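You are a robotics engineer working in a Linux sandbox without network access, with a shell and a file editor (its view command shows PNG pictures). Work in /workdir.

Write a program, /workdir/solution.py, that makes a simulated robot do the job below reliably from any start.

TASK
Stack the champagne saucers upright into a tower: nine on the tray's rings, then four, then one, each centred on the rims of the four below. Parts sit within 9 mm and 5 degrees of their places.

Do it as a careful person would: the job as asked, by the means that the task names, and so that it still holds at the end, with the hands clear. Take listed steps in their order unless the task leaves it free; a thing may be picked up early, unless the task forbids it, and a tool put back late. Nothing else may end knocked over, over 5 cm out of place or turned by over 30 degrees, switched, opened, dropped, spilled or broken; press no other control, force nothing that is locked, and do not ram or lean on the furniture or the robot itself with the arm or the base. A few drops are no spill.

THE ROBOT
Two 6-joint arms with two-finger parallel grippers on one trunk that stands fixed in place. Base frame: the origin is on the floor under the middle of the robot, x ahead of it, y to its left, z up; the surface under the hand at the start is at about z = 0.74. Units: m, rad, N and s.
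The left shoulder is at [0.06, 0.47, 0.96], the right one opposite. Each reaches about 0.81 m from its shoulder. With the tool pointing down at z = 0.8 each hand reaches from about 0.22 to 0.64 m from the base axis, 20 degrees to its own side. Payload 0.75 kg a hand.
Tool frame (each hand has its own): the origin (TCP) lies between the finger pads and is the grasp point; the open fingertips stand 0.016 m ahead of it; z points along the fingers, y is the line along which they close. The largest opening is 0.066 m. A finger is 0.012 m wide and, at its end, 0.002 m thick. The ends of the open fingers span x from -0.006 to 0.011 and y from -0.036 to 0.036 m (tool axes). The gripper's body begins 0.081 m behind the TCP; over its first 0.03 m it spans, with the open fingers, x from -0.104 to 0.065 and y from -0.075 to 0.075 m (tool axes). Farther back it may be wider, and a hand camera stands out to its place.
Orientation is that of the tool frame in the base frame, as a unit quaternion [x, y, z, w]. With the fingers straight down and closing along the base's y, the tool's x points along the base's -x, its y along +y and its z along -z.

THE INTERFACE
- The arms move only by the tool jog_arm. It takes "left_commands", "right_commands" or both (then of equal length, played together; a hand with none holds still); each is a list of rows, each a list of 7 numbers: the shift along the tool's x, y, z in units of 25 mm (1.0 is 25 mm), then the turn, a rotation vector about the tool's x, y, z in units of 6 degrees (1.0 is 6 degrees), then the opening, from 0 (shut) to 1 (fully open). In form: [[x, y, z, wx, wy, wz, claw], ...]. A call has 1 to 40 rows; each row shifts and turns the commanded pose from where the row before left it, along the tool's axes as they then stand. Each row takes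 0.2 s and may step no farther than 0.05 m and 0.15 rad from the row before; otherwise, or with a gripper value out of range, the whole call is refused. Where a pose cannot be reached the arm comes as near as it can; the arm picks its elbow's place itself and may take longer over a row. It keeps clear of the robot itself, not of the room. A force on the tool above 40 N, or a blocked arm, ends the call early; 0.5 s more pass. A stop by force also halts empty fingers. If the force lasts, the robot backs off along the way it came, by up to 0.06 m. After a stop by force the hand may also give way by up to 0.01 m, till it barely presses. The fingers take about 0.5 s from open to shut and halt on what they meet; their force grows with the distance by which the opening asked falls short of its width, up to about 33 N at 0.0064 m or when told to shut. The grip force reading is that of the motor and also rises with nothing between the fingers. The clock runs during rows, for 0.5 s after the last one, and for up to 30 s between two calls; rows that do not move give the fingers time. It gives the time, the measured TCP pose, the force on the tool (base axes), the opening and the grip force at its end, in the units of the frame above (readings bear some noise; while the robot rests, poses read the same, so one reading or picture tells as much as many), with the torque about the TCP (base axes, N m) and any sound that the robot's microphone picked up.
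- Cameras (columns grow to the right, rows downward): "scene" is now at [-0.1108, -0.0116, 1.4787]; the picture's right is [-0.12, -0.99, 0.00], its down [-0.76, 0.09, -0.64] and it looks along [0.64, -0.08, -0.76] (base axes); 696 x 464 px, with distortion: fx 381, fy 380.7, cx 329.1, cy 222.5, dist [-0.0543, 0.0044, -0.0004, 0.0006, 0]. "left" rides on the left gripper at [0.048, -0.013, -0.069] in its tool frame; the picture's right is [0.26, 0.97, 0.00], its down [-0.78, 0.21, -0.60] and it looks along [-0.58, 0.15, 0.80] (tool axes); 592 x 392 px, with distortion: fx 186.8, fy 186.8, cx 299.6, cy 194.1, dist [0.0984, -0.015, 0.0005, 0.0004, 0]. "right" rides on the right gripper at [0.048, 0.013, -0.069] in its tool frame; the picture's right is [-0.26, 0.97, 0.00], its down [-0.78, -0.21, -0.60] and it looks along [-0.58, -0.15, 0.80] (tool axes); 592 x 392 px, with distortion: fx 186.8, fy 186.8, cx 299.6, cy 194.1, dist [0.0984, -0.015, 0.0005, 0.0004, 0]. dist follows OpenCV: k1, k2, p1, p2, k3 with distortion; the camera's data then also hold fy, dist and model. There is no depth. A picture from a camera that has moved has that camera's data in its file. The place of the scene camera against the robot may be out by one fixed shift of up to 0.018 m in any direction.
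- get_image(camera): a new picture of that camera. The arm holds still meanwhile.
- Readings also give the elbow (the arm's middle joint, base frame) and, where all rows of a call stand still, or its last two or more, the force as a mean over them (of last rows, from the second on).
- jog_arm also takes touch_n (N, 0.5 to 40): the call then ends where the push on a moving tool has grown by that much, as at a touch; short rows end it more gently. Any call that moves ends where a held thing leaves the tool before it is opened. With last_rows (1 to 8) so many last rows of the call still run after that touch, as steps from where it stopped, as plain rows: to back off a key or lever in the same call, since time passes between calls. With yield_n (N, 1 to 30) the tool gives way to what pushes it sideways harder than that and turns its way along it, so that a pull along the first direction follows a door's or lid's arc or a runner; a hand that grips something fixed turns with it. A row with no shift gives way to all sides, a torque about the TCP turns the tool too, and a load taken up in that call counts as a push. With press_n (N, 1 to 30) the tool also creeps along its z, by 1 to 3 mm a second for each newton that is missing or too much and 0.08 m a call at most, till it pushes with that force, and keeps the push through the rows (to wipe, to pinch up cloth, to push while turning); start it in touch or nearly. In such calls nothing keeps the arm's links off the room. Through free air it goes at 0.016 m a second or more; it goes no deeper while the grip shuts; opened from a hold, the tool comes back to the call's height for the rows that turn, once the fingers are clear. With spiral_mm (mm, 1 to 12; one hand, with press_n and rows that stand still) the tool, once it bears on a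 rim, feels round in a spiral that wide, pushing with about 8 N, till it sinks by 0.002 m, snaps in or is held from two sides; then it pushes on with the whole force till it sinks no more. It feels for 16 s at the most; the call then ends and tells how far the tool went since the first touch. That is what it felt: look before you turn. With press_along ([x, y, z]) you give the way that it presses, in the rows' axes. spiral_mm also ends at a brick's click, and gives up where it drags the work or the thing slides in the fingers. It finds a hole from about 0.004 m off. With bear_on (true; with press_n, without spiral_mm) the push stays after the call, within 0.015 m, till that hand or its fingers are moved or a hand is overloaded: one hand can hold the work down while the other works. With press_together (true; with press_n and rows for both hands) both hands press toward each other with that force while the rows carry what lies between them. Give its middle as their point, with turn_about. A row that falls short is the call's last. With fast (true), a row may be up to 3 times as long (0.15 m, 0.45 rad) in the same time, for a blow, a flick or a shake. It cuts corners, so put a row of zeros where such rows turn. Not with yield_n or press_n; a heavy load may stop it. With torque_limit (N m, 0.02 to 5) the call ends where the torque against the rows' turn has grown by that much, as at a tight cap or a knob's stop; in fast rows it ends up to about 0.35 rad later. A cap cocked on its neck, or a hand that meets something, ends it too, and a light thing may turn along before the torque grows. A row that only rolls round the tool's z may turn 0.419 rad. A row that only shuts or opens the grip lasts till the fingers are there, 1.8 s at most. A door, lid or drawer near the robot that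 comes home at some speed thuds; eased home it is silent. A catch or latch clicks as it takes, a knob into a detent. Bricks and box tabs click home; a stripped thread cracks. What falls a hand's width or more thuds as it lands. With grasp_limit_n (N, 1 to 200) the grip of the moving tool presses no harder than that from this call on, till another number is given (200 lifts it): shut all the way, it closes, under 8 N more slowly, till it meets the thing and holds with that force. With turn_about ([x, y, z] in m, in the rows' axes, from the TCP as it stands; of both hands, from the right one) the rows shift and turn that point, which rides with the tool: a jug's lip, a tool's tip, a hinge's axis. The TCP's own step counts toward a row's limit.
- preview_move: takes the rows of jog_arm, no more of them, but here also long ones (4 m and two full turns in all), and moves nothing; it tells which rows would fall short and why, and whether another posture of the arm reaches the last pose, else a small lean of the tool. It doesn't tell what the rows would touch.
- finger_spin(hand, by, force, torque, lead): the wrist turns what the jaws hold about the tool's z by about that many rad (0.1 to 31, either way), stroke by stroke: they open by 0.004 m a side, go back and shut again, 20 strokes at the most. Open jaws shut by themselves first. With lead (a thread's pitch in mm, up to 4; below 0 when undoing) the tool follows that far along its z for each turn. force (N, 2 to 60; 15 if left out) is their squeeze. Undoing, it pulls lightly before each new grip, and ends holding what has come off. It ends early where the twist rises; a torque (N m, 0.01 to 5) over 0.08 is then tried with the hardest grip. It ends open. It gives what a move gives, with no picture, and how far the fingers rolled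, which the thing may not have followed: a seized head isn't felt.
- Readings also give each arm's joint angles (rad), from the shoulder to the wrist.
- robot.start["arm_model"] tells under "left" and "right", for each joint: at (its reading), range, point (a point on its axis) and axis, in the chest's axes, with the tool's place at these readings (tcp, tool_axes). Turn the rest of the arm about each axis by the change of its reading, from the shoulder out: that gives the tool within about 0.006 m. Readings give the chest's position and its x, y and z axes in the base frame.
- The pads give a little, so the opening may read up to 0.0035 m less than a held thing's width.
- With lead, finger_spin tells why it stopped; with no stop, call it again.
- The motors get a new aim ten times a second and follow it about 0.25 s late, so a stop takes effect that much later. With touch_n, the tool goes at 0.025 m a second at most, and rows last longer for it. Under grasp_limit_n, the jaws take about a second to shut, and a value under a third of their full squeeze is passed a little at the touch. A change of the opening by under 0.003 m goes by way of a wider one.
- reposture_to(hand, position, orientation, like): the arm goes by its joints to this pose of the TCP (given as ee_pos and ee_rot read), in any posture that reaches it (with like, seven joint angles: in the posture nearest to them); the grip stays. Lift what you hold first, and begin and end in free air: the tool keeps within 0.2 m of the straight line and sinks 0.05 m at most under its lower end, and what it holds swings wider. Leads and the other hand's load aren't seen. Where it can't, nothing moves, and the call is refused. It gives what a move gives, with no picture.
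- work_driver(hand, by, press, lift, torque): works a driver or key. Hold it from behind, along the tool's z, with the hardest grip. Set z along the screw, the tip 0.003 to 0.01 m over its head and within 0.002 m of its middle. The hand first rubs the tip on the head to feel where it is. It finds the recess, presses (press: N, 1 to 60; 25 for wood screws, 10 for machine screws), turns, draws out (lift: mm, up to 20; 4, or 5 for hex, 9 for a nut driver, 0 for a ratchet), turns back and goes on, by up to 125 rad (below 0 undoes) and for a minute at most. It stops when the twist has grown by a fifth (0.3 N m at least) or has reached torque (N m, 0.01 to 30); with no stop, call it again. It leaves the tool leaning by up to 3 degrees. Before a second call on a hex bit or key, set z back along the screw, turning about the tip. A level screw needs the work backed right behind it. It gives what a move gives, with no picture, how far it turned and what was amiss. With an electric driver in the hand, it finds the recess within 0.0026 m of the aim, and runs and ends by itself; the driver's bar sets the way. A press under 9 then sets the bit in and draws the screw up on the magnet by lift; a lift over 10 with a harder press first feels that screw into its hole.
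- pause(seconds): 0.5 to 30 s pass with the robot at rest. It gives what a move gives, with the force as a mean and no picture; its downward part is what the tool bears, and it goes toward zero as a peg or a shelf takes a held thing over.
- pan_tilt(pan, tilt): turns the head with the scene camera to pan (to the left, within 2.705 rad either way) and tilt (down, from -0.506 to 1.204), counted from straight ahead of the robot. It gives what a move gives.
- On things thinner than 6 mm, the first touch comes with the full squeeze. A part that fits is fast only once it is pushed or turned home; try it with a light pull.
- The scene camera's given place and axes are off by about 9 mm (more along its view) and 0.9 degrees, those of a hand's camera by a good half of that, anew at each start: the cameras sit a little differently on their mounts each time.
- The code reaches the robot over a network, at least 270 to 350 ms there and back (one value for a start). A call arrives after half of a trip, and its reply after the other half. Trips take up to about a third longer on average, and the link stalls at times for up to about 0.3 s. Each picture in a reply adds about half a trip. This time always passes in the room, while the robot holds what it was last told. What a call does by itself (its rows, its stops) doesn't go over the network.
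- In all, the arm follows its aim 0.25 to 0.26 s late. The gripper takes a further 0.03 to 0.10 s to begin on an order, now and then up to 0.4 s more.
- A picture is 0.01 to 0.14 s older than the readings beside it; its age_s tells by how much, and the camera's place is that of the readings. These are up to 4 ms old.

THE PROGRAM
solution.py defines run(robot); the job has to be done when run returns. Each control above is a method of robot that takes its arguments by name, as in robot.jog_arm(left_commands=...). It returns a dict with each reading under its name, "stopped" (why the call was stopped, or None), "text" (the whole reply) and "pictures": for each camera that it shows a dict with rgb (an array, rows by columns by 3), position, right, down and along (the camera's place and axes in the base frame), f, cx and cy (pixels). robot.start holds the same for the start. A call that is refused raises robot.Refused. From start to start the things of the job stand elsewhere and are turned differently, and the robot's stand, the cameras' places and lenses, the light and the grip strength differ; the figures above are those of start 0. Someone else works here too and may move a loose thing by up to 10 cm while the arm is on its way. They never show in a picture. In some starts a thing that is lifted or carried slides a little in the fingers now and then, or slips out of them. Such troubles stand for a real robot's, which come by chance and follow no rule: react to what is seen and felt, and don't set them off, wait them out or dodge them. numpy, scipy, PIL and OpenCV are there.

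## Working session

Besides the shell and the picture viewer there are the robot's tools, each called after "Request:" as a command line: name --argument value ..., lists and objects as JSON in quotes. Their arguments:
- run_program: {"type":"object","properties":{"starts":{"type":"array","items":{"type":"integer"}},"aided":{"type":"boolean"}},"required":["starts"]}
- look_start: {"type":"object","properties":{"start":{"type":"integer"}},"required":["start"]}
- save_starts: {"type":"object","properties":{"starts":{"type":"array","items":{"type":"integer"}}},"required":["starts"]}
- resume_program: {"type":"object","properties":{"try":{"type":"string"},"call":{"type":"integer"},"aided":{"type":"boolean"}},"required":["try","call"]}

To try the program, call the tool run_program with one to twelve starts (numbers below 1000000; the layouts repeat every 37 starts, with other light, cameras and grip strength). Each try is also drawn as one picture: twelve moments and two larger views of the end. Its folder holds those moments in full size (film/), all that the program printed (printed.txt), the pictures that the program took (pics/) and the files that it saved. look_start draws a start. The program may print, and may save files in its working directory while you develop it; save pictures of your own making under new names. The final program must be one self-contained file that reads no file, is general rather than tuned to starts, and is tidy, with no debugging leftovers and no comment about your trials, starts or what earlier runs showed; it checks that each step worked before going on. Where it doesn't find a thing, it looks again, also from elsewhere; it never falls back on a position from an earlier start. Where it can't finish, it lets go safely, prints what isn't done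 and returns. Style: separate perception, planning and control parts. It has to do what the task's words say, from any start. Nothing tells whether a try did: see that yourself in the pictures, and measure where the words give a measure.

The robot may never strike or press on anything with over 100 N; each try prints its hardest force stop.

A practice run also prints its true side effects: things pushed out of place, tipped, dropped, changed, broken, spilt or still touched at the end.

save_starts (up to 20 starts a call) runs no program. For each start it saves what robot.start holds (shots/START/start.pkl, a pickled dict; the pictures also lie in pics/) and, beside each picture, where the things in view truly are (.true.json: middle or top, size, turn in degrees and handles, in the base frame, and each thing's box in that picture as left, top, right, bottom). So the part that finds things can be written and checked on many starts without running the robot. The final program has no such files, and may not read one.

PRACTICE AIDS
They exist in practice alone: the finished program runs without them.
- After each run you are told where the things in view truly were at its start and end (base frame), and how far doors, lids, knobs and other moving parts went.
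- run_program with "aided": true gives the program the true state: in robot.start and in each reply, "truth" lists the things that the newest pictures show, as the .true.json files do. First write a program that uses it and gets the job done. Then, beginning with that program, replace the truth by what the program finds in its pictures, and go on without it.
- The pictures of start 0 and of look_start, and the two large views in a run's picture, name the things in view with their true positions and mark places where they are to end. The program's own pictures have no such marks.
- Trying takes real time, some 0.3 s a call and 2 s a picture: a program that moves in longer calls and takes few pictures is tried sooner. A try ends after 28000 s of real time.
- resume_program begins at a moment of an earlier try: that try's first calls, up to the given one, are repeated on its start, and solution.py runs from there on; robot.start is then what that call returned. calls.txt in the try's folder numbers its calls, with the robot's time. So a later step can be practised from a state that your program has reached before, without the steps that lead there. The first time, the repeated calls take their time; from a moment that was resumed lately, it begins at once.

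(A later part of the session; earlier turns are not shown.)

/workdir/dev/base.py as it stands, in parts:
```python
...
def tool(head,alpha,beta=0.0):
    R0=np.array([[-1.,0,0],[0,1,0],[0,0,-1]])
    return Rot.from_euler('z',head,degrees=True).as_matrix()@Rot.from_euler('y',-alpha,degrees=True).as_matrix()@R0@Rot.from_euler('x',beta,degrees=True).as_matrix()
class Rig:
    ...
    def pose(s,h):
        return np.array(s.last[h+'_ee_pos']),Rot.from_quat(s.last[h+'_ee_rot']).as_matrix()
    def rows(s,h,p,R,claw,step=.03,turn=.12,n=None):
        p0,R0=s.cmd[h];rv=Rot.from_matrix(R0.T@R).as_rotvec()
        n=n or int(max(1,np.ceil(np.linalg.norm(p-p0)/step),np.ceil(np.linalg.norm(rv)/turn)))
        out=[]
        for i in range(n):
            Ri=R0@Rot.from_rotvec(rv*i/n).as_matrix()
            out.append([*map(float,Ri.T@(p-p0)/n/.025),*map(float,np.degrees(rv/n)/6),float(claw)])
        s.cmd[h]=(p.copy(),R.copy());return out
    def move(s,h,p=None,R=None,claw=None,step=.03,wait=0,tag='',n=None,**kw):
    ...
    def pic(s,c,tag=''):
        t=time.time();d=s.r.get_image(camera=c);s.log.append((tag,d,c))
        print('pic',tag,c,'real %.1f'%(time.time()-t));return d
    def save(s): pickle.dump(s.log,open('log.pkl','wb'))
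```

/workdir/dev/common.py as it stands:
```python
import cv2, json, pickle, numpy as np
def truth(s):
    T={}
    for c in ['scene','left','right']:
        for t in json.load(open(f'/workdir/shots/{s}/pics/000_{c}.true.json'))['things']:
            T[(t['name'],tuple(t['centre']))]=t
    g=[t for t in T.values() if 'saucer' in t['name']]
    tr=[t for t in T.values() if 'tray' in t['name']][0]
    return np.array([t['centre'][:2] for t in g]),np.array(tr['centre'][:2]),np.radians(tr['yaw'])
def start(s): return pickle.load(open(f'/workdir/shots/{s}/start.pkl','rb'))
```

View /workdir/runs/004_start0/film.png

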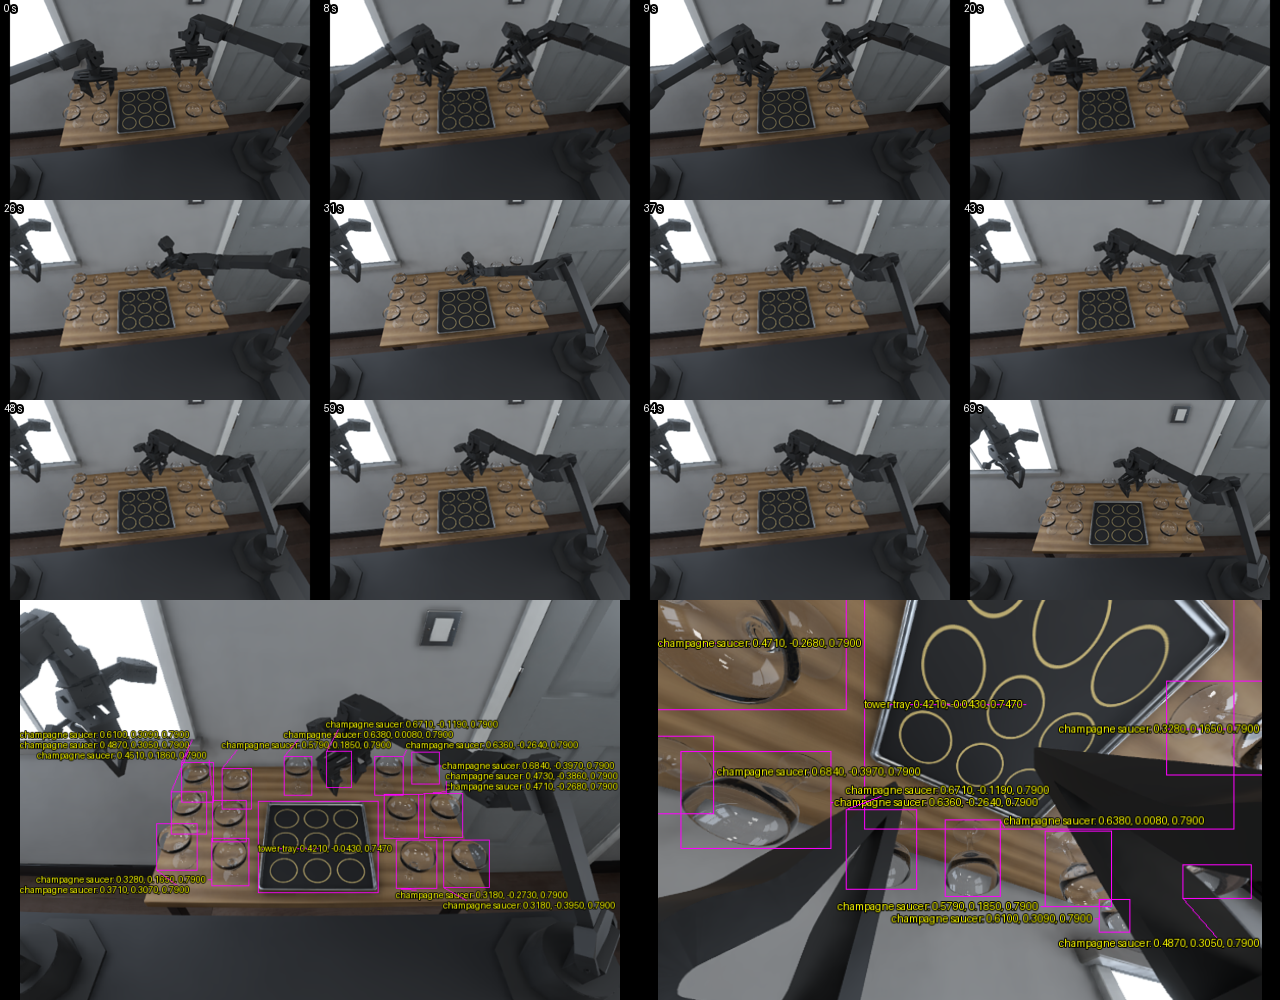

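```bash
cd /workdir/runs/004_start0/pics; python3 -c "
import cv2,numpy as np
r=lambda n:cv2.imread(n+'.png')
g=lambda a:(255*(a/255.)**.6).astype(np.uint8)
cv2.imwrite('/workdir/tmp/a.png',cv2.resize(g(np.vstack([np.hstack([r('006_right'),r('009_right')]),np.hstack([r('012_right'),r('016_left')])])),None,fx=1.3,fy=1.3))
cv2.imwrite('/workdir/tmp/b.png',cv2.resize(np.vstack([np.hstack([r('021_right'),r('023_right')]),np.hstack([r('026_right'),r('030_right')])])[:,:,:],None,fx=1.5,fy=1.5,interpolation=cv2.INTER_CUBIC))
"
```

```text
(no output)
```

View /workdir/tmp/a.png

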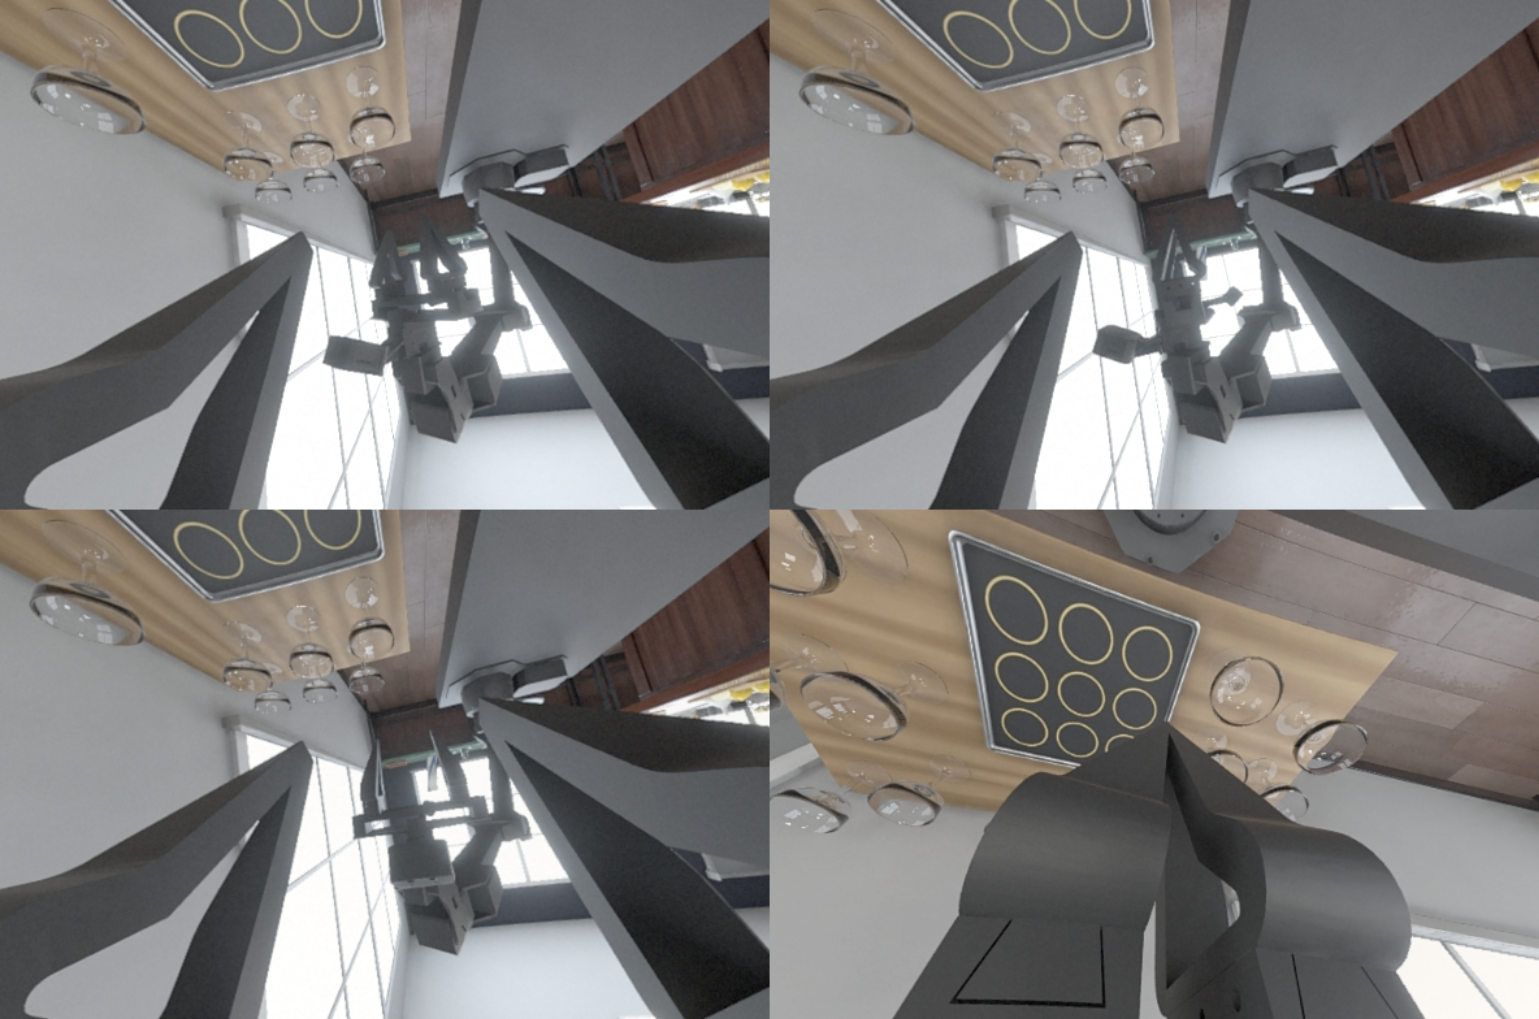

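View /workdir/tmp/b.png

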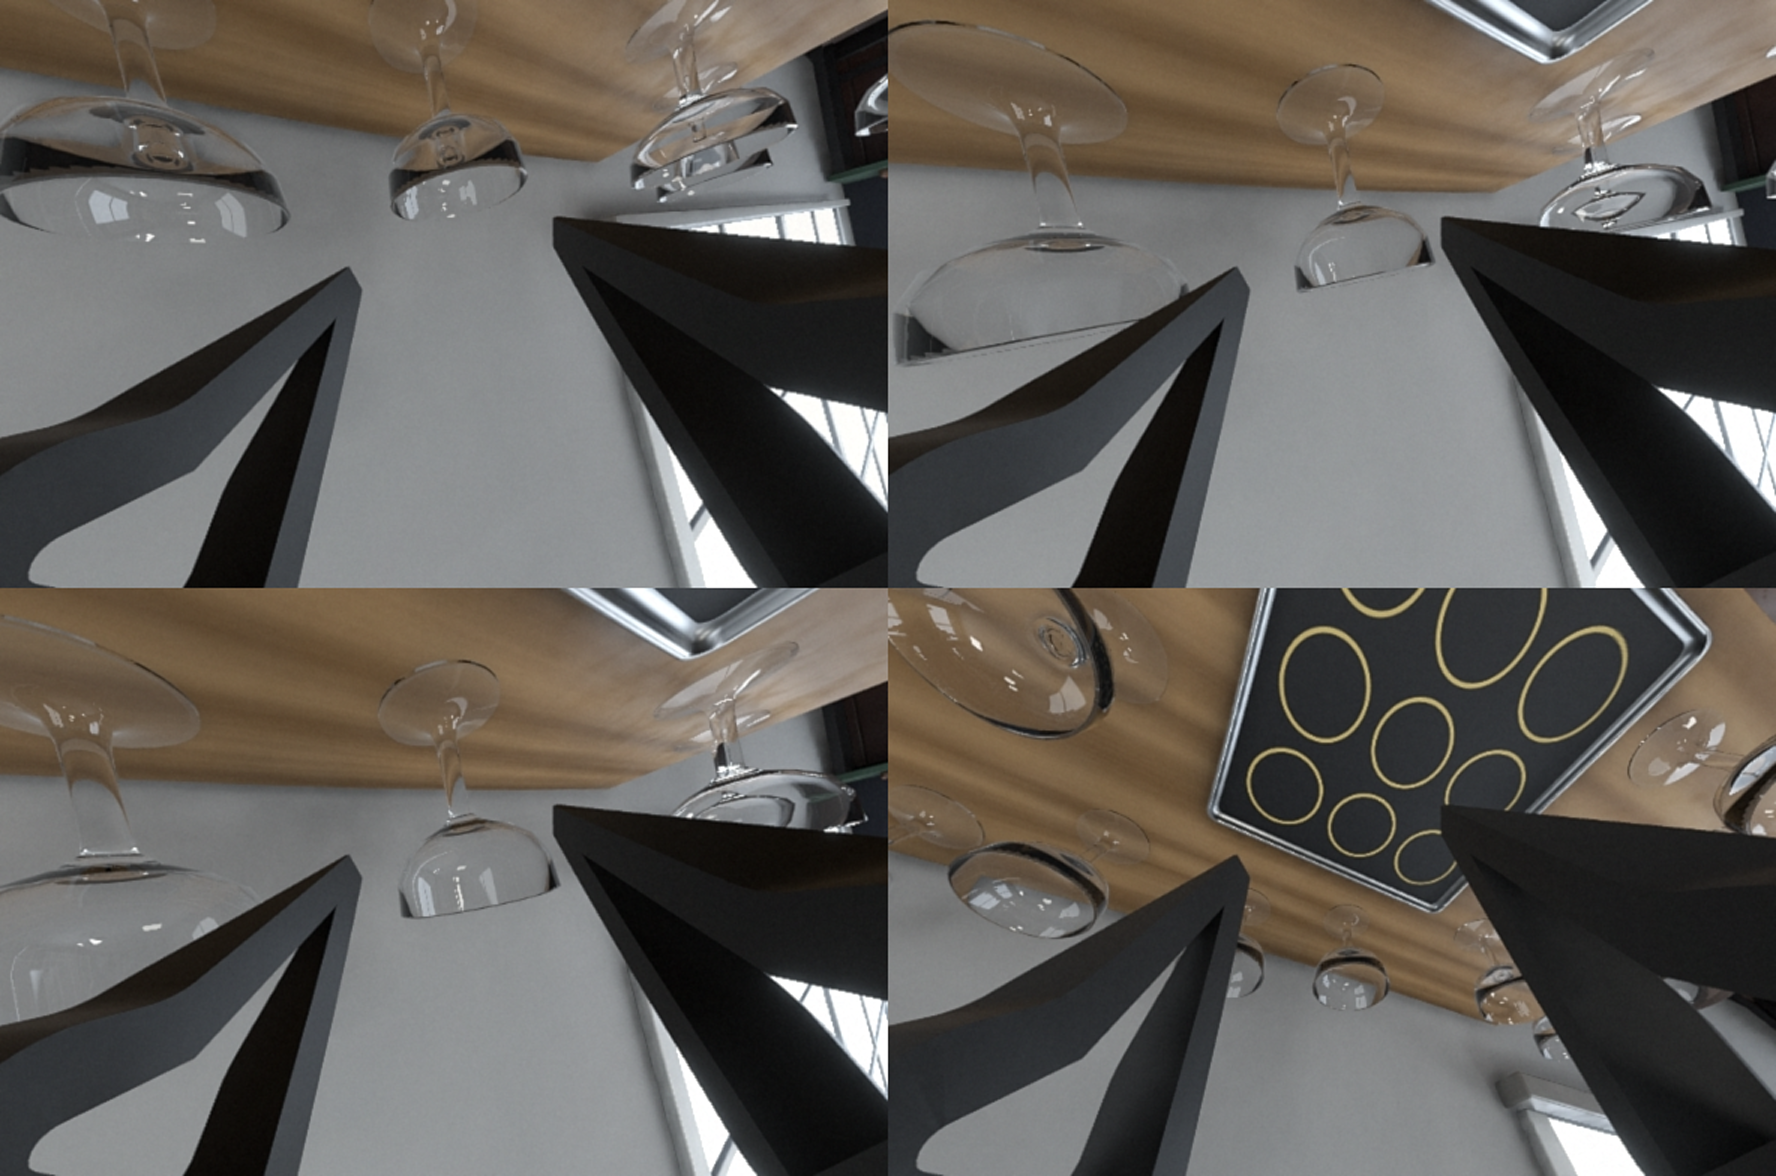

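```bash
cd /workdir; cat >> dev/common.py <<'EOF'
np.set_printoptions(precision=4,suppress=True,linewidth=200)
from scipy.spatial.transform import Rotation as Rot
def proj(p,X):
    R=np.array([p['right'],p['down'],p['along']]);Y=(X-p['position'])@R.T
    x,y=Y[...,0]/Y[...,2],Y[...,1]/Y[...,2];r2=x*x+y*y;k1,k2,p1,p2,k3=p['dist']
    k=1+k1*r2+k2*r2*r2
    return np.stack([p['f']*(x*k+2*p1*x*y+p2*(r2+2*x*x))+p['cx'],p['fy']*(y*k+p1*(r2+2*y*y)+2*p2*x*y)+p['cy']],-1)
def rect(p,o,a,b,n,m,s):
    X=np.array(o)+(np.arange(n)-n/2)[None,:,None]*s*np.array(a)+(np.arange(m)-m/2)[:,None,None]*s*np.array(b)
    uv=proj(p,X).astype(np.float32)
    return cv2.remap(p['rgb'],uv[...,0],uv[...,1],cv2.INTER_CUBIC)[...,::-1].copy()
EOF
cd dev; python3 -c "
from common import *
L=pickle.load(open('../runs/004_start0/log.pkl','rb'))
P=[e[1]['pictures']['right'] for e in L if e[0]=='glass']
out=[]
for p in P[1:]:
    c=np.array([.638,.008,.79]);d=c-p['position'];d[2]=0;print(p['position'],np.linalg.norm(d));d/=np.linalg.norm(d)
    im=rect(p,c,np.cross(d,[0,0,1]),[0,0,-1],700,800,.0002)
    im=np.clip((im.astype(float)-40)*1.8,0,255).astype(np.uint8)
    for k in range(0,800,50): im[k,::6]=(0,0,255)
    for k in range(0,700,50): im[::6,k]=(0,0,255)
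    out.append(im)
cv2.imwrite('../tmp/a.png',np.hstack(out))
"
cd ..; cat dev/base.py > solution.py; cat >> solution.py <<'EOF'
def near(d,xy):
    T=[t for t in d['truth'] if 'saucer' in t['name']]
    t=min(T,key=lambda t:np.hypot(t['centre'][0]-xy[0],t['centre'][1]-xy[1]));print('   ',t);return t
def run(robot):
    g=Rig(robot)
    try:
        g.move('left',[.30,.30,1.15],tool(-45,0),claw=1,tag='a')
        for c,hd,al,side in [((.318,-.273),40,0,1),((.471,-.268),25,30,-1),((.638,.008),40,50,1)]:
            h='right';R=tool(hd,al);c=np.array([*c,.84])
            p=c+R[:,1]*side*.039+[0,0,-.002]
            g.move(h,p+[0,0,.1],R,claw=.5,tag='above');near(g.pic(h,'above'),c)
            g.move(h,p+[0,0,.035],tag='near',step=.015);near(g.pic(h,'near'),c)
            e=g.pose(h)[0]-g.cmd[h][0]
            d=g.move(h,p-e,tag='down',step=.01);near(d,c);near(g.pic(h,'down'),c)
            d=g.move(h,claw=0,wait=3,tag='shut',grasp_limit_n=15);near(d,c);near(g.pic(h,'shut'),c)
            d=g.move(h,p+[0,0,.05],tag='lift',step=.01);near(d,c);near(g.pic(h,'lift'),c);g.pic('scene','lift')
            d=g.move(h,p-e+[0,0,.01],tag='lower',step=.01);near(d,c)
            d=g.move(h,p-e,tag='lower',step=.003);near(d,c)
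            d=g.move(h,claw=.4,wait=2,tag='open');near(d,c)
            d=g.move(h,p+[0,0,.1],tag='up',step=.01);near(d,c)
    finally:
        g.save()
EOF
```

```text
[ 0.4969 -0.094   0.8493] 0.17410689245403238
[ 0.5115 -0.0807  0.8314] 0.15449899676049683
```

View /workdir/tmp/a.png

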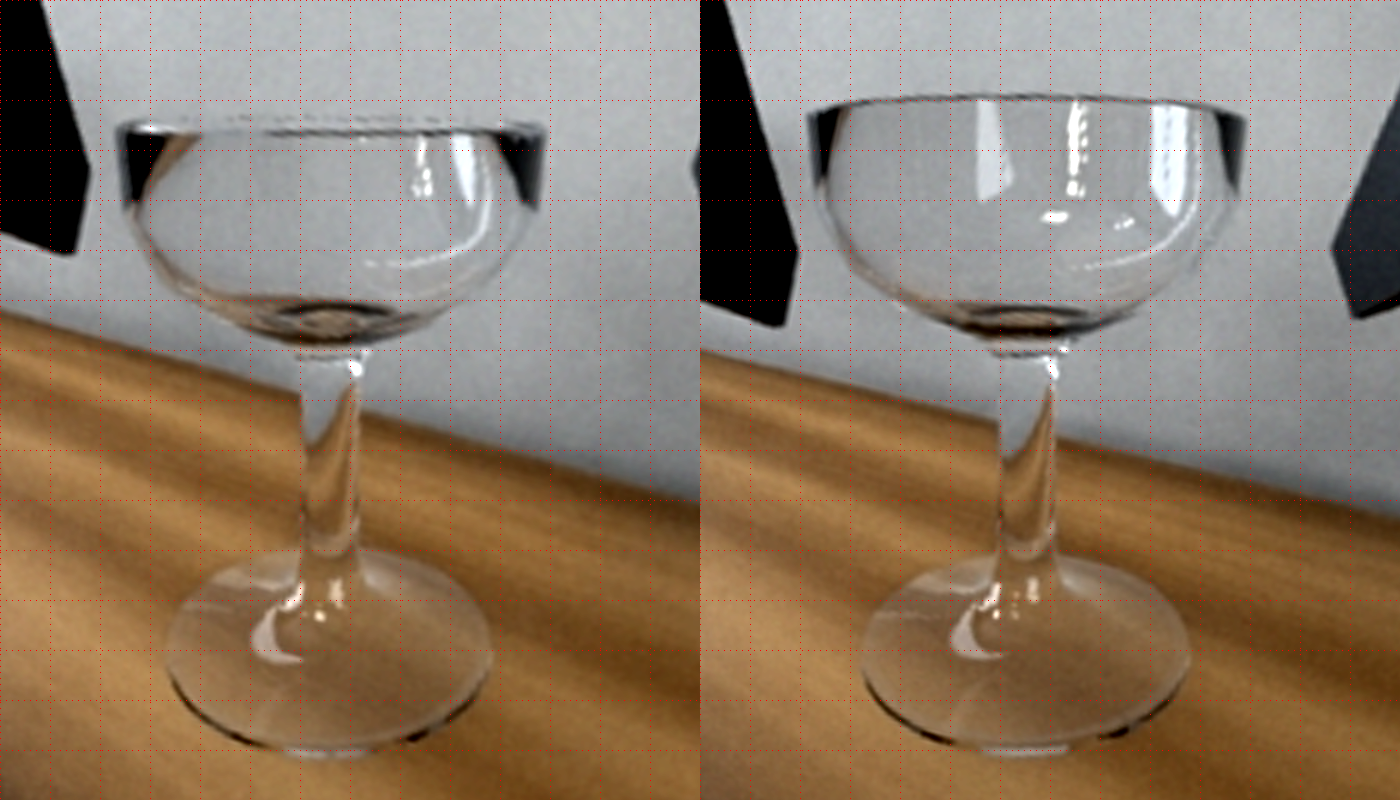

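Request:
run_program --starts '[0]' --aided true

```text
start 0: the program ran to its end; ended at 72 s after 46 calls; force stops 0; side effects: none; picture: runs/005_start0/film.png
truly, at the start (base frame, m): tower tray middle [0.421, -0.043, 0.747], turned -91.0 degrees; champagne saucer middle [0.328, 0.165, 0.79], turned -87.0 degrees; champagne saucer middle [0.451, 0.186, 0.79], turned -80.0 degrees; champagne saucer middle [0.579, 0.185, 0.79], turned -113.0 degrees; champagne saucer middle [0.638, 0.008, 0.79], turned 102.0 degrees; champagne saucer middle [0.371, 0.307, 0.79], turned -60.0 degrees; champagne saucer middle [0.487, 0.305, 0.79], turned -98.0 degrees; champagne saucer middle [0.61, 0.309, 0.79], turned 85.0 degrees; champagne saucer middle [0.318, -0.273, 0.79], turned -87.0 degrees; champagne saucer middle [0.471, -0.268, 0.79], turned -101.0 degrees; champagne saucer middle [0.636, -0.264, 0.79], turned -98.0 degrees; champagne saucer middle [0.671, -0.119, 0.79], turned 131.0 degrees; champagne saucer middle [0.318, -0.395, 0.79], turned -86.0 degrees; champagne saucer middle [0.473, -0.386, 0.79], turned -94.0 degrees; champagne saucer middle [0.684, -0.397, 0.79], turned -92.0 degrees; light switch rocker middle [0.734, -0.35, 1.193], turned to 7.0 degrees (shut -7.0, open 7.0)
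truly, at the end (base frame, m): tower tray middle [0.421, -0.043, 0.747], turned -91.0 degrees; champagne saucer middle [0.328, 0.165, 0.79], turned -87.0 degrees; champagne saucer middle [0.451, 0.186, 0.79], turned -80.0 degrees; champagne saucer middle [0.579, 0.185, 0.79], turned -113.0 degrees; champagne saucer middle [0.64, 0.012, 0.79], turned 97.0 degrees; champagne saucer middle [0.371, 0.307, 0.79], turned -60.0 degrees; champagne saucer middle [0.487, 0.305, 0.79], turned -98.0 degrees; champagne saucer middle [0.61, 0.309, 0.79], turned 85.0 degrees; champagne saucer middle [0.309, -0.266, 0.79], turned -87.0 degrees; champagne saucer middle [0.48, -0.281, 0.79], turned -103.0 degrees; champagne saucer middle [0.636, -0.264, 0.79], turned -98.0 degrees; champagne saucer middle [0.671, -0.119, 0.79], turned 131.0 degrees; champagne saucer middle [0.318, -0.395, 0.79], turned -86.0 degrees; champagne saucer middle [0.473, -0.386, 0.79], turned -94.0 degrees; champagne saucer middle [0.684, -0.397, 0.79], turned -92.0 degrees
truly, parts that move: light switch rocker turns from -7 (shut) to 7 (open) degrees: 7 at the start, 7 to 7 on the way, 7 at the end
[-1.9, -2.7, 1.7] w 0.033 0.1 None []
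    {'name': 'champagne saucer', 'centre': [0.638, 0.008, 0.79], 'size': [0.082, 0.08, 0.1], 'yaw': 102.0, 'tilt': 0, 'foot_top_z': [0.74, 0.84]}
pic down right real 1.6
    {'name': 'champagne saucer', 'centre': [0.638, 0.008, 0.79], 'size': [0.082, 0.08, 0.1], 'yaw': 102.0, 'tilt': 0, 'foot_top_z': [0.74, 0.84]}
shut right t 61.1 rows 4 real 3.7 cmd [0.6111 0.0393 0.842 ] err [ 2.2374 -2.9515 -4.2   ] [-0.6  0.1 -0. ] F [-1.1, -1.9, 2.1] w 0.0075 12.3 None []
    {'name': 'champagne saucer', 'centre': [0.639, 0.002, 0.79], 'size': [0.082, 0.08, 0.1], 'yaw': 95.0, 'tilt': 1, 'foot_top_z': [0.74, 0.841]}
pic shut right real 2.5
    {'name': 'champagne saucer', 'centre': [0.639, 0.003, 0.791], 'size': [0.082, 0.08, 0.1], 'yaw': 95.0, 'tilt': 2, 'foot_top_z': [0.74, 0.843]}
lift right t 63.5 rows 5 real 2.6 cmd [0.6129 0.0379 0.888 ] err [ -0.1313  -1.9757 -16.9   ] [-1.2  1.4 -0.2] F [-4.9, -4.3, -2.2] w 0.0065 25.2 None []
    {'name': 'champagne saucer', 'centre': [0.636, 0.005, 0.821], 'size': [0.082, 0.08, 0.1], 'yaw': 95.0, 'tilt': 5, 'foot_top_z': [0.767, 0.875]}
pic lift right real 1.4
    {'name': 'champagne saucer', 'centre': [0.636, 0.005, 0.821], 'size': [0.082, 0.08, 0.1], 'yaw': 95.0, 'tilt': 5, 'foot_top_z': [0.767, 0.875]}
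pic lift scene real 1.7
lower right t 66.1 rows 4 real 3.1 cmd [0.6111 0.0393 0.852 ] err [ 3.5374 -2.4515 -1.9   ] [-0.5  0.3 -0.2] F [1.5, 2.1, 0.3] w 0.0065 24.7 None []
    {'name': 'champagne saucer', 'centre': [0.639, 0.007, 0.799], 'size': [0.082, 0.08, 0.1], 'yaw': 95.0, 'tilt': 5, 'foot_top_z': [0.746, 0.853]}
lower right t 67.8 rows 4 real 2.9 cmd [0.6111 0.0393 0.842 ] err [ 3.2374 -2.0515  1.    ] [-0.4 -0.1 -0.2] F [-1.8, -2.0, 1.3] w 0.0065 24.8 None []
    {'name': 'champagne saucer', 'centre': [0.64, 0.007, 0.793], 'size': [0.082, 0.08, 0.1], 'yaw': 96.0, 'tilt': 5, 'foot_top_z': [0.739, 0.846]}
open right t 69.4 rows 3 real 2.3 cmd [0.6111 0.0393 0.842 ] err [ 2.5374 -1.7515 -0.7   ] [-0.2  0.2 -0.1] F [-3.8, -4.8, 1.2] w 0.0264 0.0 None []
    {'name': 'champagne saucer', 'centre': [0.64, 0.012, 0.79], 'size': [0.082, 0.08, 0.1], 'yaw': 97.0, 'tilt': 0, 'foot_top_z': [0.74, 0.84]}
up right t 72.3 rows 10 real 3.5 cmd [0.6129 0.0379 0.938 ] err [ -0.5313  -0.8757 -11.3   ] [-0.3  0.5 -0.2] F [0.2, 0.2, 0.9] w 0.0264 0.1 None []
    {'name': 'champagne saucer', 'centre': [0.64, 0.012, 0.79], 'size': [0.082, 0.08, 0.1], 'yaw': 97.0, 'tilt': 0, 'foot_top_z': [0.74, 0.84]}
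```

```bash
cd /workdir/runs/005_start0; sed -e "s/'name': 'champagne saucer', //; s/'size': \[0.082, 0.08, 0.1\], //" printed.txt | grep -v "^pic" | uniq | cut -c1-200 | head -42; cd /workdir/dev; python3 -c "
from common import *
L=pickle.load(open('../runs/005_start0/log.pkl','rb'))
P=[e[1]['pictures']['right']['rgb'][...,::-1] for e in L if len(e)==3 and e[2]=='right']
im=np.vstack([np.hstack([P[i+5*k] for k in range(3)]) for i in [0,1,2,4]])
cv2.imwrite('../tmp/a.png',im)
"
```

```text
a left t 2.5 rows 8 real 2.6 cmd [0.3  0.3  1.15] err [ 0.1  2.  -5.9] [0.3 0.7 0.2] F [0.4, -0.9, -1.9] w 0.066 0.0 None []
above right t 4.7 rows 6 real 1.8 cmd [ 0.2929 -0.2431  0.938 ] err [ 3.2687 -0.4757  0.6   ] [-0.   0.1 -0.7] F [3.9, 2.8, -0.4] w 0.033 0.2 None []
    {'centre': [0.318, -0.273, 0.79], 'yaw': -87.0, 'tilt': 0, 'foot_top_z': [0.74, 0.84]}
near right t 7.0 rows 5 real 1.8 cmd [ 0.2929 -0.2431  0.873 ] err [3.3687 1.2243 6.2   ] [ 0.6 -0.6 -0.4] F [1.0, 1.5, 2.1] w 0.033 0.1 None []
    {'centre': [0.318, -0.273, 0.79], 'yaw': -87.0, 'tilt': 0, 'foot_top_z': [0.74, 0.84]}
down right t 9.4 rows 5 real 1.9 cmd [ 0.2896 -0.2443  0.8318] err [5.4374 2.7485 4.4   ] [ 0.6 -0.6 -0.1] F [1.3, -0.2, 1.4] w 0.033 0.1 None []
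    {'centre': [0.318, -0.273, 0.79], 'yaw': -87.0, 'tilt': 0, 'foot_top_z': [0.74, 0.84]}
shut right t 12.9 rows 4 real 3.1 cmd [ 0.2896 -0.2443  0.8318] err [4.9374 2.6485 3.    ] [ 0.5 -0.8 -0.1] F [1.1, 0.7, 6.2] w 0.0054 16.9 None []
    {'centre': [0.317, -0.273, 0.79], 'yaw': -88.0, 'tilt': 0, 'foot_top_z': [0.74, 0.84]}
lift right t 15.4 rows 6 real 3.5 cmd [ 0.2929 -0.2431  0.888 ] err [-2.5313 -2.8757 -5.1   ] [-0.9  0.5  0.1] F [-0.2, -0.5, -4.1] w 0.0037 15.9 None []
    {'centre': [0.305, -0.272, 0.83], 'yaw': -89.0, 'tilt': 14, 'foot_top_z': [0.767, 0.892]}
    {'centre': [0.305, -0.272, 0.83], 'yaw': -89.0, 'tilt': 14, 'foot_top_z': [0.768, 0.892]}
lower right t 18.3 rows 5 real 2.9 cmd [ 0.2896 -0.2443  0.8418] err [2.6374 3.0485 6.2   ] [ 0.9 -0.8 -0.4] F [-0.6, 0.8, 6.5] w 0.0037 15.9 None []
    {'centre': [0.309, -0.267, 0.796], 'yaw': -89.0, 'tilt': 13, 'foot_top_z': [0.734, 0.857]}
lower right t 20.4 rows 4 real 3.1 cmd [ 0.2896 -0.2443  0.8318] err [2.0374 6.8485 7.9   ] [ 1.1 -0.8  0.4] F [-2.1, 2.0, 9.0] w 0.0046 17.3 None []
    {'centre': [0.312, -0.268, 0.792], 'yaw': -88.0, 'tilt': 4, 'foot_top_z': [0.738, 0.846]}
open right t 22.7 rows 3 real 3.7 cmd [ 0.2896 -0.2443  0.8318] err [1.8374 7.2485 7.9   ] [ 1.4 -0.8  0.6] F [0.7, 0.6, -0.6] w 0.0265 0.1 None []
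    {'centre': [0.309, -0.266, 0.79], 'yaw': -87.0, 'tilt': 0, 'foot_top_z': [0.74, 0.84]}
up right t 25.7 rows 11 real 3.8 cmd [ 0.2929 -0.2431  0.938 ] err [-2.8313 -2.1757 -4.4   ] [-0.6  0.9  0.3] F [0.3, -0.7, -2.5] w 0.0265 0.1 None []
    {'centre': [0.309, -0.266, 0.79], 'yaw': -87.0, 'tilt': 0, 'foot_top_z': [0.74, 0.84]}
above right t 27.9 rows 7 real 2.2 cmd [ 0.4875 -0.3033  0.938 ] err [-6.0821  0.146   0.8   ] [0.1 0.8 0.3] F [-4.2, -1.5, 0.1] w 0.0326 0.0 None []
    {'centre': [0.471, -0.268, 0.79], 'yaw': -101.0, 'tilt': 0, 'foot_top_z': [0.74, 0.84]}
near right t 30.2 rows 5 real 1.7 cmd [ 0.4875 -0.3033  0.873 ] err [2.0179 2.346  5.7   ] [ 0.7 -0.1 -0.1] F [0.7, 0.4, 1.2] w 0.0326 0.0 None []
    {'centre': [0.471, -0.268, 0.79], 'yaw': -101.0, 'tilt': 0, 'foot_top_z': [0.74, 0.84]}
down right t 32.5 rows 5 real 1.5 cmd [ 0.4855 -0.3057  0.8323] err [2.5358 4.292  6.1   ] [ 0.7 -0.3  0. ] F [0.4, 1.2, 1.6] w 0.0326 0.0 None []
    {'centre': [0.471, -0.268, 0.79], 'yaw': -101.0, 'tilt': 0, 'foot_top_z': [0.74, 0.84]}
shut right t 36.5 rows 4 real 5.0 cmd [ 0.4855 -0.3057  0.8323] err [1.6358 4.592  5.4   ] [ 0.8 -0.2 -0.2] F [0.3, 1.5, 3.4] w 0.0058 16.8 None []
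    {'centre': [0.473, -0.272, 0.79], 'yaw': -101.0, 'tilt': 0, 'foot_top_z': [0.74, 0.84]}
lift right t 39.1 rows 6 real 3.3 cmd [ 0.4875 -0.3033  0.888 ] err [ -5.4821  -0.054  -10.2   ] [-0.4  2.   0.1] F [0.7, -0.3, -5.1] w 0.0044 13.4 None []
    {'centre': [0.469, -0.28, 0.824], 'yaw': -99.0, 'tilt': 10, 'foot_top_z': [0.765, 0.883]}
lower right t 41.9 rows 5 real 3.0 cmd [ 0.4855 -0.3057  0.8423] err [0.6358 2.892  6.4   ] [ 0.6 -0.2  0.3] F [0.5, -0.1, 2.7] w 0.0044 12.9 None []
    {'centre': [0.475, -0.278, 0.795], 'yaw': -99.0, 'tilt': 11, 'foot_top_z': [0.735, 0.854]}
lower right t 43.5 rows 4 real 3.0 cmd [ 0.4855 -0.3057  0.8323] err [ 5.7358 -0.008  10.4   ] [ 0.9 -1.  -0.6] F [0.9, -1.0, 6.4] w 0.0048 14.1 None []
    {'centre': [0.479, -0.278, 0.792], 'yaw': -103.0, 'tilt': 4, 'foot_top_z': [0.738, 0.846]}
open right t 46.2 rows 3 real 3.2 cmd [ 0.4855 -0.3057  0.8323] err [ 4.9358 -0.508   9.9   ] [ 0.8 -0.7 -0.6] F [-1.4, -0.4, -0.1] w 0.0269 0.1 None []
    {'centre': [0.48, -0.281, 0.79], 'yaw': -103.0, 'tilt': 0, 'foot_top_z': [0.74, 0.84]}
up right t 49.5 rows 11 real 3.8 cmd [ 0.4875 -0.3033  0.938 ] err [ -4.3821  -1.654  -10.5   ] [-0.2  1.3 -0.2] F [0.3, -1.2, -2.2] w 0.0269 0.1 None []
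    {'centre': [0.48, -0.281, 0.79], 'yaw': -103.0, 'tilt': 0, 'foot_top_z': [0.74, 0.84]}
above right t 53.2 rows 13 real 3.8 cmd [0.6129 0.0379 0.938 ] err [-0.9313 -4.9757 -2.5   ] [-0.6  0.7 -0.6] F [-3.9, -3.0, 0.3] w 0.033 0.0 None []
    {'centre': [0.638, 0.008, 0.79], 'yaw': 102.0, 'tilt': 0, 'foot_top_z': [0.74, 0.84]}
near right t 55.6 rows 5 real 2.0 cmd [0.6129 0.0379 0.873 ] err [ 1.8687 -1.3757 -4.    ] [-0.5  0.3  0.1] F [-0.1, -1.0, 0.6] w 0.033 0.1 None []
    {'centre': [0.638, 0.008, 0.79], 'yaw': 102.0, 'tilt': 0, 'foot_top_z': [0.74, 0.84]}
```

View /workdir/tmp/a.png

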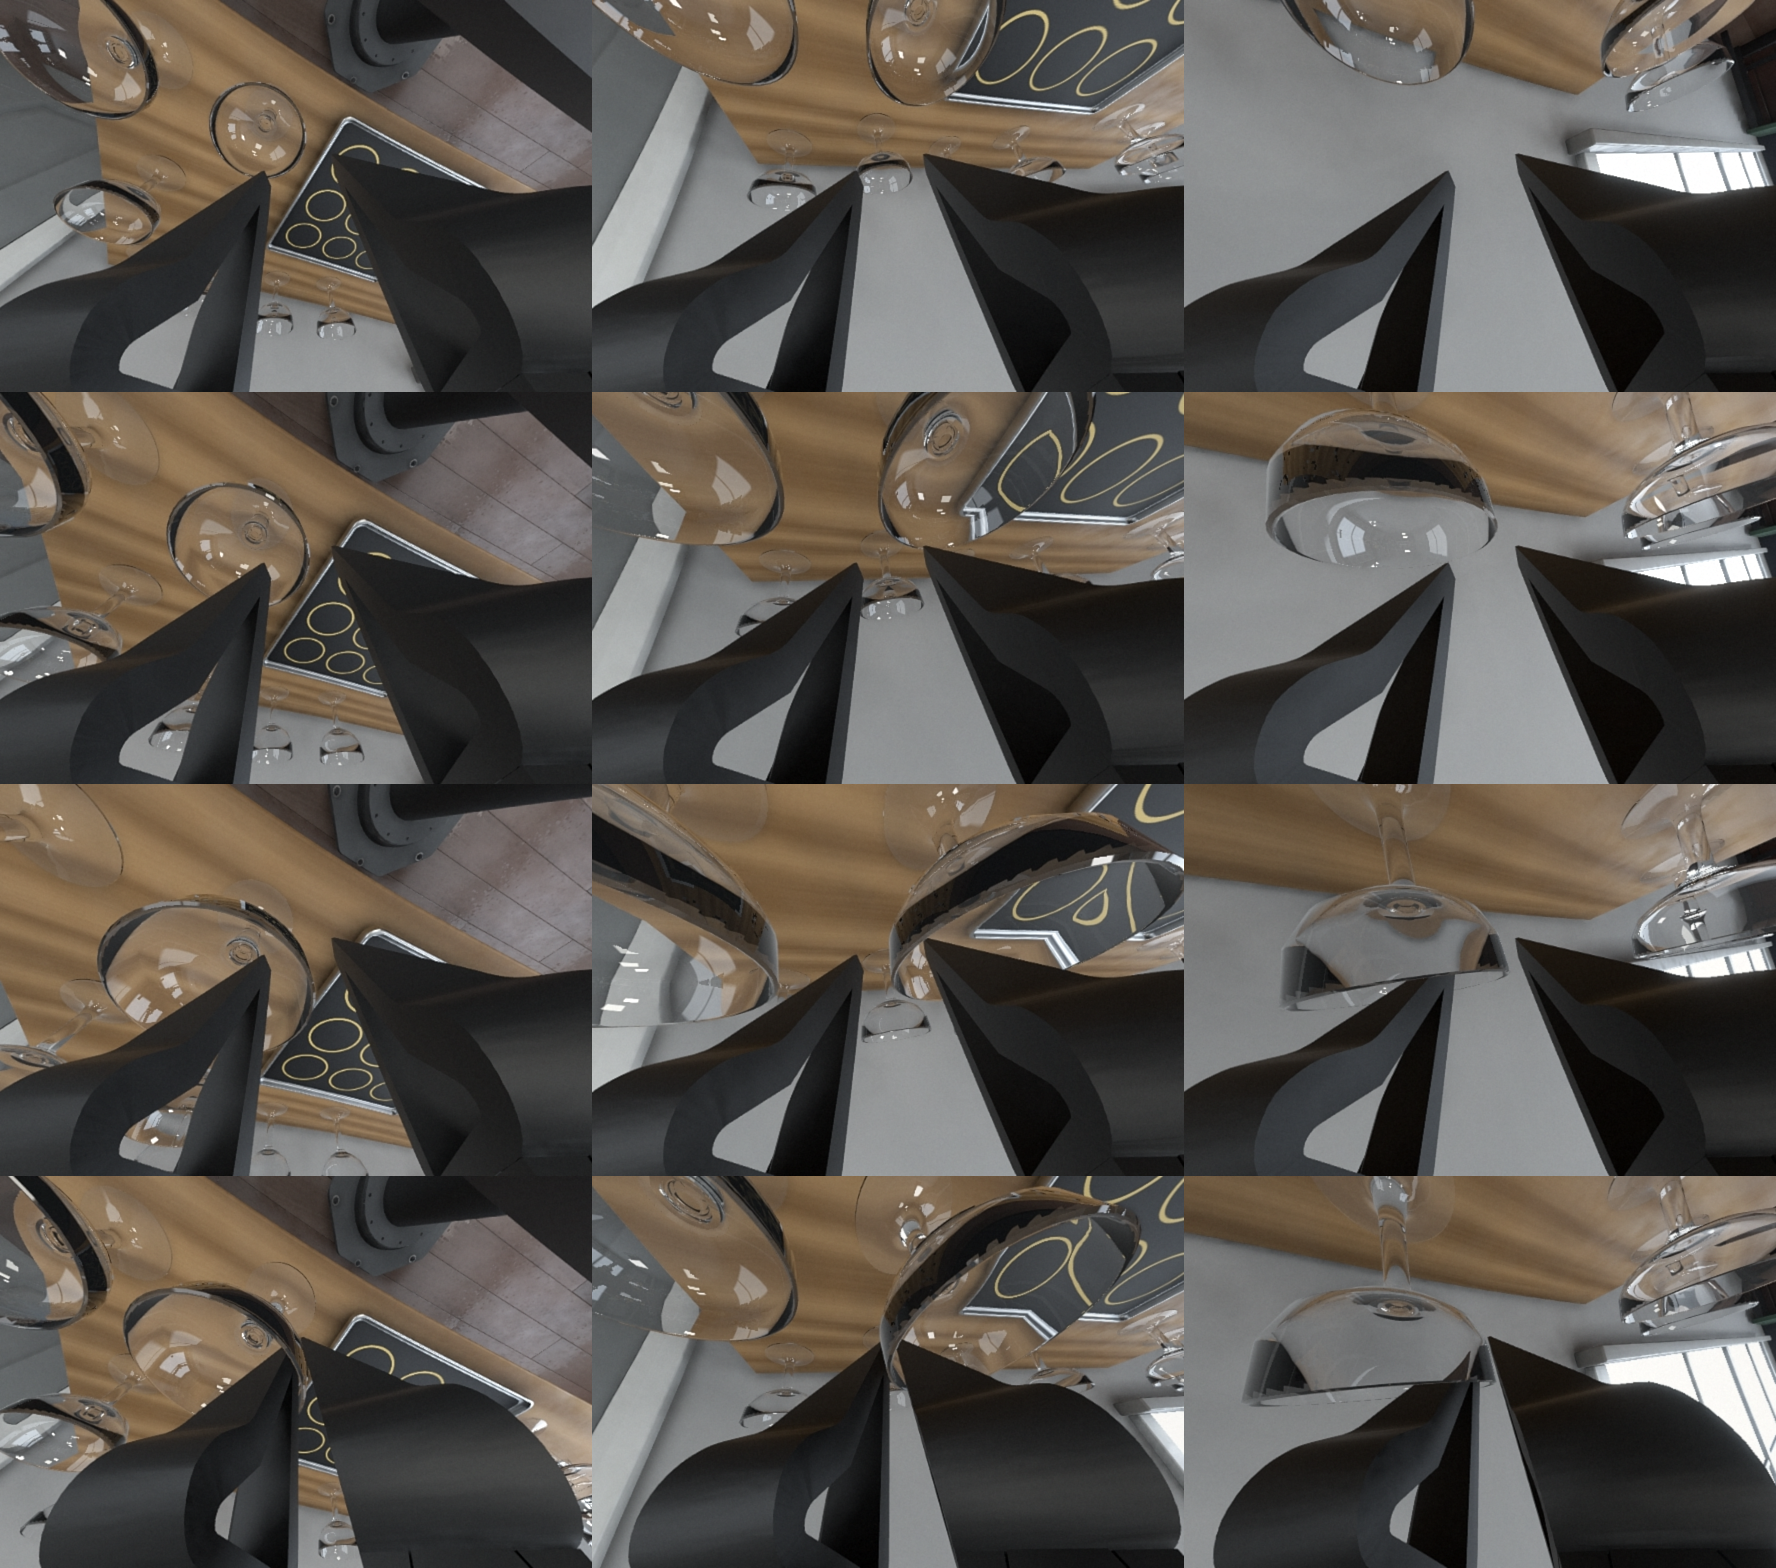

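```bash
cd /workdir; cat > dev/kin.py <<'EOF'
SH={'left':np.array([.06,.47,.96]),'right':np.array([.06,-.47,.96])}
SG={'left':np.array([-1,1,1,-1,1,-1.]),'right':np.ones(6)}
UP=np.array([.05955,0,.3]);FORE=.3;HAND=.1997
LO=np.array([-3.054,-1.815,.035,-3.054,-1.8326,-3.054]);HI=np.array([3.054,1.2217,3.106,3.054,2.199,3.054])
RT=np.array([[0,0,1.],[0,1,0],[-1,0,0]])
def rx(a):c,s=np.cos(a),np.sin(a);return np.array([[1,0,0],[0,c,-s],[0,s,c]])
def ry(a):c,s=np.cos(a),np.sin(a);return np.array([[c,0,s],[0,1,0],[-s,0,c]])
def rz(a):c,s=np.cos(a),np.sin(a);return np.array([[c,-s,0],[s,c,0],[0,0,1]])
def fk(h,q):
    A=rz(q[0]);B=A@ry(q[1]+q[2]-np.pi/2);C=B@rx(q[3])@ry(q[4])@rx(q[5])
    return SH[h]+A@ry(q[1])@UP+B[:,0]*FORE+C[:,0]*HAND,C@RT
def ik(h,p,R,m=.05):
    w=p-R[:,2]*HAND-SH[h];q0=np.arctan2(w[1],w[0]);r=np.hypot(w[0],w[1]);d=np.linalg.norm(w);U=np.linalg.norm(UP);g=np.arctan2(UP[0],UP[2])
    c=(d*d-U*U-FORE*FORE)/(2*U*FORE)
    if abs(c)>1:return None
    e=np.arccos(c);q1=np.arctan2(r,w[2])-np.arctan2(FORE*np.sin(e),U+FORE*c)-g;q2=e+g
    M=(rz(q0)@ry(q1+q2-np.pi/2)).T@R@RT.T
    q=np.array([q0,q1,q2,np.arctan2(M[1,0],-M[2,0]),np.arccos(np.clip(M[0,0],-1,1)),np.arctan2(M[0,1],M[0,2])])
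    return q if np.all(q>LO+m) and np.all(q<HI-m) else None
def joints(d,h): return np.array(d[h+'_joint angles'])[[0,1,3,4,5,6]]*SG[h]
EOF
cat > dev/jrig.py <<'EOF'
class JRig(Rig):
    def sync(s,h,p,R):
        s.last=s.r.reposture_to(hand=h,position=[*map(float,p)],orientation=[*map(float,Rot.from_matrix(R).as_quat())])
        s.cmd[h]=(np.array(p,float),R);print(s.last['text'][:200],s.pose(h)[0]-p)
    def jmove(s,h,q,claw=None,step=.03,tag='',wait=0,**kw):
        if claw is not None:s.claw[h]=claw
        q0=ik(h,*s.cmd[h],m=-1);P=[fk(h,q0+(q-q0)*t) for t in np.linspace(0,1,21)]
        L=max(np.linalg.norm(a[0]-b[0]) for a,b in zip(P,P[1:]))*20;A=max(Rot.from_matrix(a[1].T@b[1]).magnitude() for a,b in zip(P,P[1:]))*20
        n=int(max(1,np.ceil(L/step),np.ceil(A/.135)));rows=[]
        for i in range(n): rows+=s.rows(h,*fk(h,q0+(q-q0)*(i+1)/n),s.claw[h],n=1)
        rows+=[[0,0,0,0,0,0,s.claw[h]]]*wait
        for i in range(0,len(rows),40): s.last=s.r.jog_arm(**{h+'_commands':rows[i:i+40]},**kw)
        s.log.append((tag,s.last,h,q,q0))
        print(tag,h,s.last['time_s'],n,'dq',((q-q0)*1e3).round(),'err',((joints(s.last,h)-q)*1e3).round(),s.last['stopped'])
        return s.last
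EOF
cat dev/base.py dev/kin.py dev/jrig.py > solution.py; cat >> solution.py <<'EOF'
def run(robot):
    g=JRig(robot);rng=np.random.default_rng(1)
    T=np.array([t for t in robot.start['truth'] if 'tray' in t['name']][0]['centre'])
    try:
        park={h:(np.array([.28,s*.42,1.15]),tool(0,0)) for h,s in(('left',1),('right',-1))}
        for h in park:g.sync(h,*park[h])
        g.pic('scene','scene')
        for h in park:
            Q=[]
            while len(Q)<30:
                al=rng.uniform(-55,35);R=tool(rng.uniform(-180,180),al,rng.uniform(-15,15))
                look=R@np.array([-.25,0,.97]);look/=-look[2]
                z=rng.uniform(.93,1.08);c=T+[*rng.uniform(-.06,.06,2),0]
                p=c-look*(z+.06-T[2])-R@[.048,0,-.069]
                q=ik(h,p,R)
                if q is None or q[4]<.4 or abs(q[3])>1 or p[2]<.92 or p[0]>.56 or p[0]<.25 or q[2]<.4:continue
                Q.append(q)
            Q.sort(key=lambda q:q[5])
            for q in Q:
                g.jmove(h,q,claw=float(rng.choice([.08,.4,1])),tag='go',wait=1);g.pic(h,'cal')
            g.jmove(h,ik(h,np.array([T[0]-.03,T[1],.97]),tool(-45 if h=='left' else 45,10)),tag='go',claw=.4)
            for k in range(14):
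                q=ik(h,*g.cmd[h])+rng.choice([-1,1],6)*rng.uniform(.004,.03,6)
                g.jmove(h,q,tag='small');g.pic(h,'cal2')
            g.jmove(h,ik(h,*park[h]),tag='go')
    finally:
        g.save()
EOF
cd dev; cat common.py kin.py > /tmp/t.py; cat >> /tmp/t.py <<'EOF'
L=pickle.load(open('../runs/005_start0/log.pkl','rb'))
for e in L[:30:3]:
    d=e[1]
    if 'left_ee_pos' in d:
        for h in SH:
            q=joints(d,h);p,R=fk(h,q);print((p-d[h+'_ee_pos'])*1e3,np.degrees(Rot.from_matrix(R.T@Rot.from_quat(d[h+'_ee_rot']).as_matrix()).as_rotvec()),abs(ik(h,p,R)-q).max())
EOF
python3 /tmp/t.py | head -8
```

```text
[-0.8122 -0.4204  0.4642] [-0.1364 -0.0439 -0.104 ] 4.440892098500626e-16
[-0.3433  0.156   0.2773] [ 0.0816 -0.0446  0.0009] 1.1102230246251565e-16
[ 0.2109 -0.0995  0.1847] [ 0.0737  0.0166 -0.0833] 2.220446049250313e-16
[ 0.1188 -0.3486  0.086 ] [-0.0632  0.0256  0.0809] 4.440892098500626e-16
[-0.1223  0.3753  0.0568] [-0.0096 -0.0425 -0.0002] 1.1102230246251565e-15
[-0.2293  0.0761  0.0857] [-0.0152 -0.1071  0.0769] 4.440892098500626e-16
[-0.1763  0.1816 -0.0508] [-0.0432 -0.092  -0.0003] 4.440892098500626e-16
[0.069  0.2723 0.4659] [0.0466 0.0107 0.1025] 6.106226635438361e-16
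```

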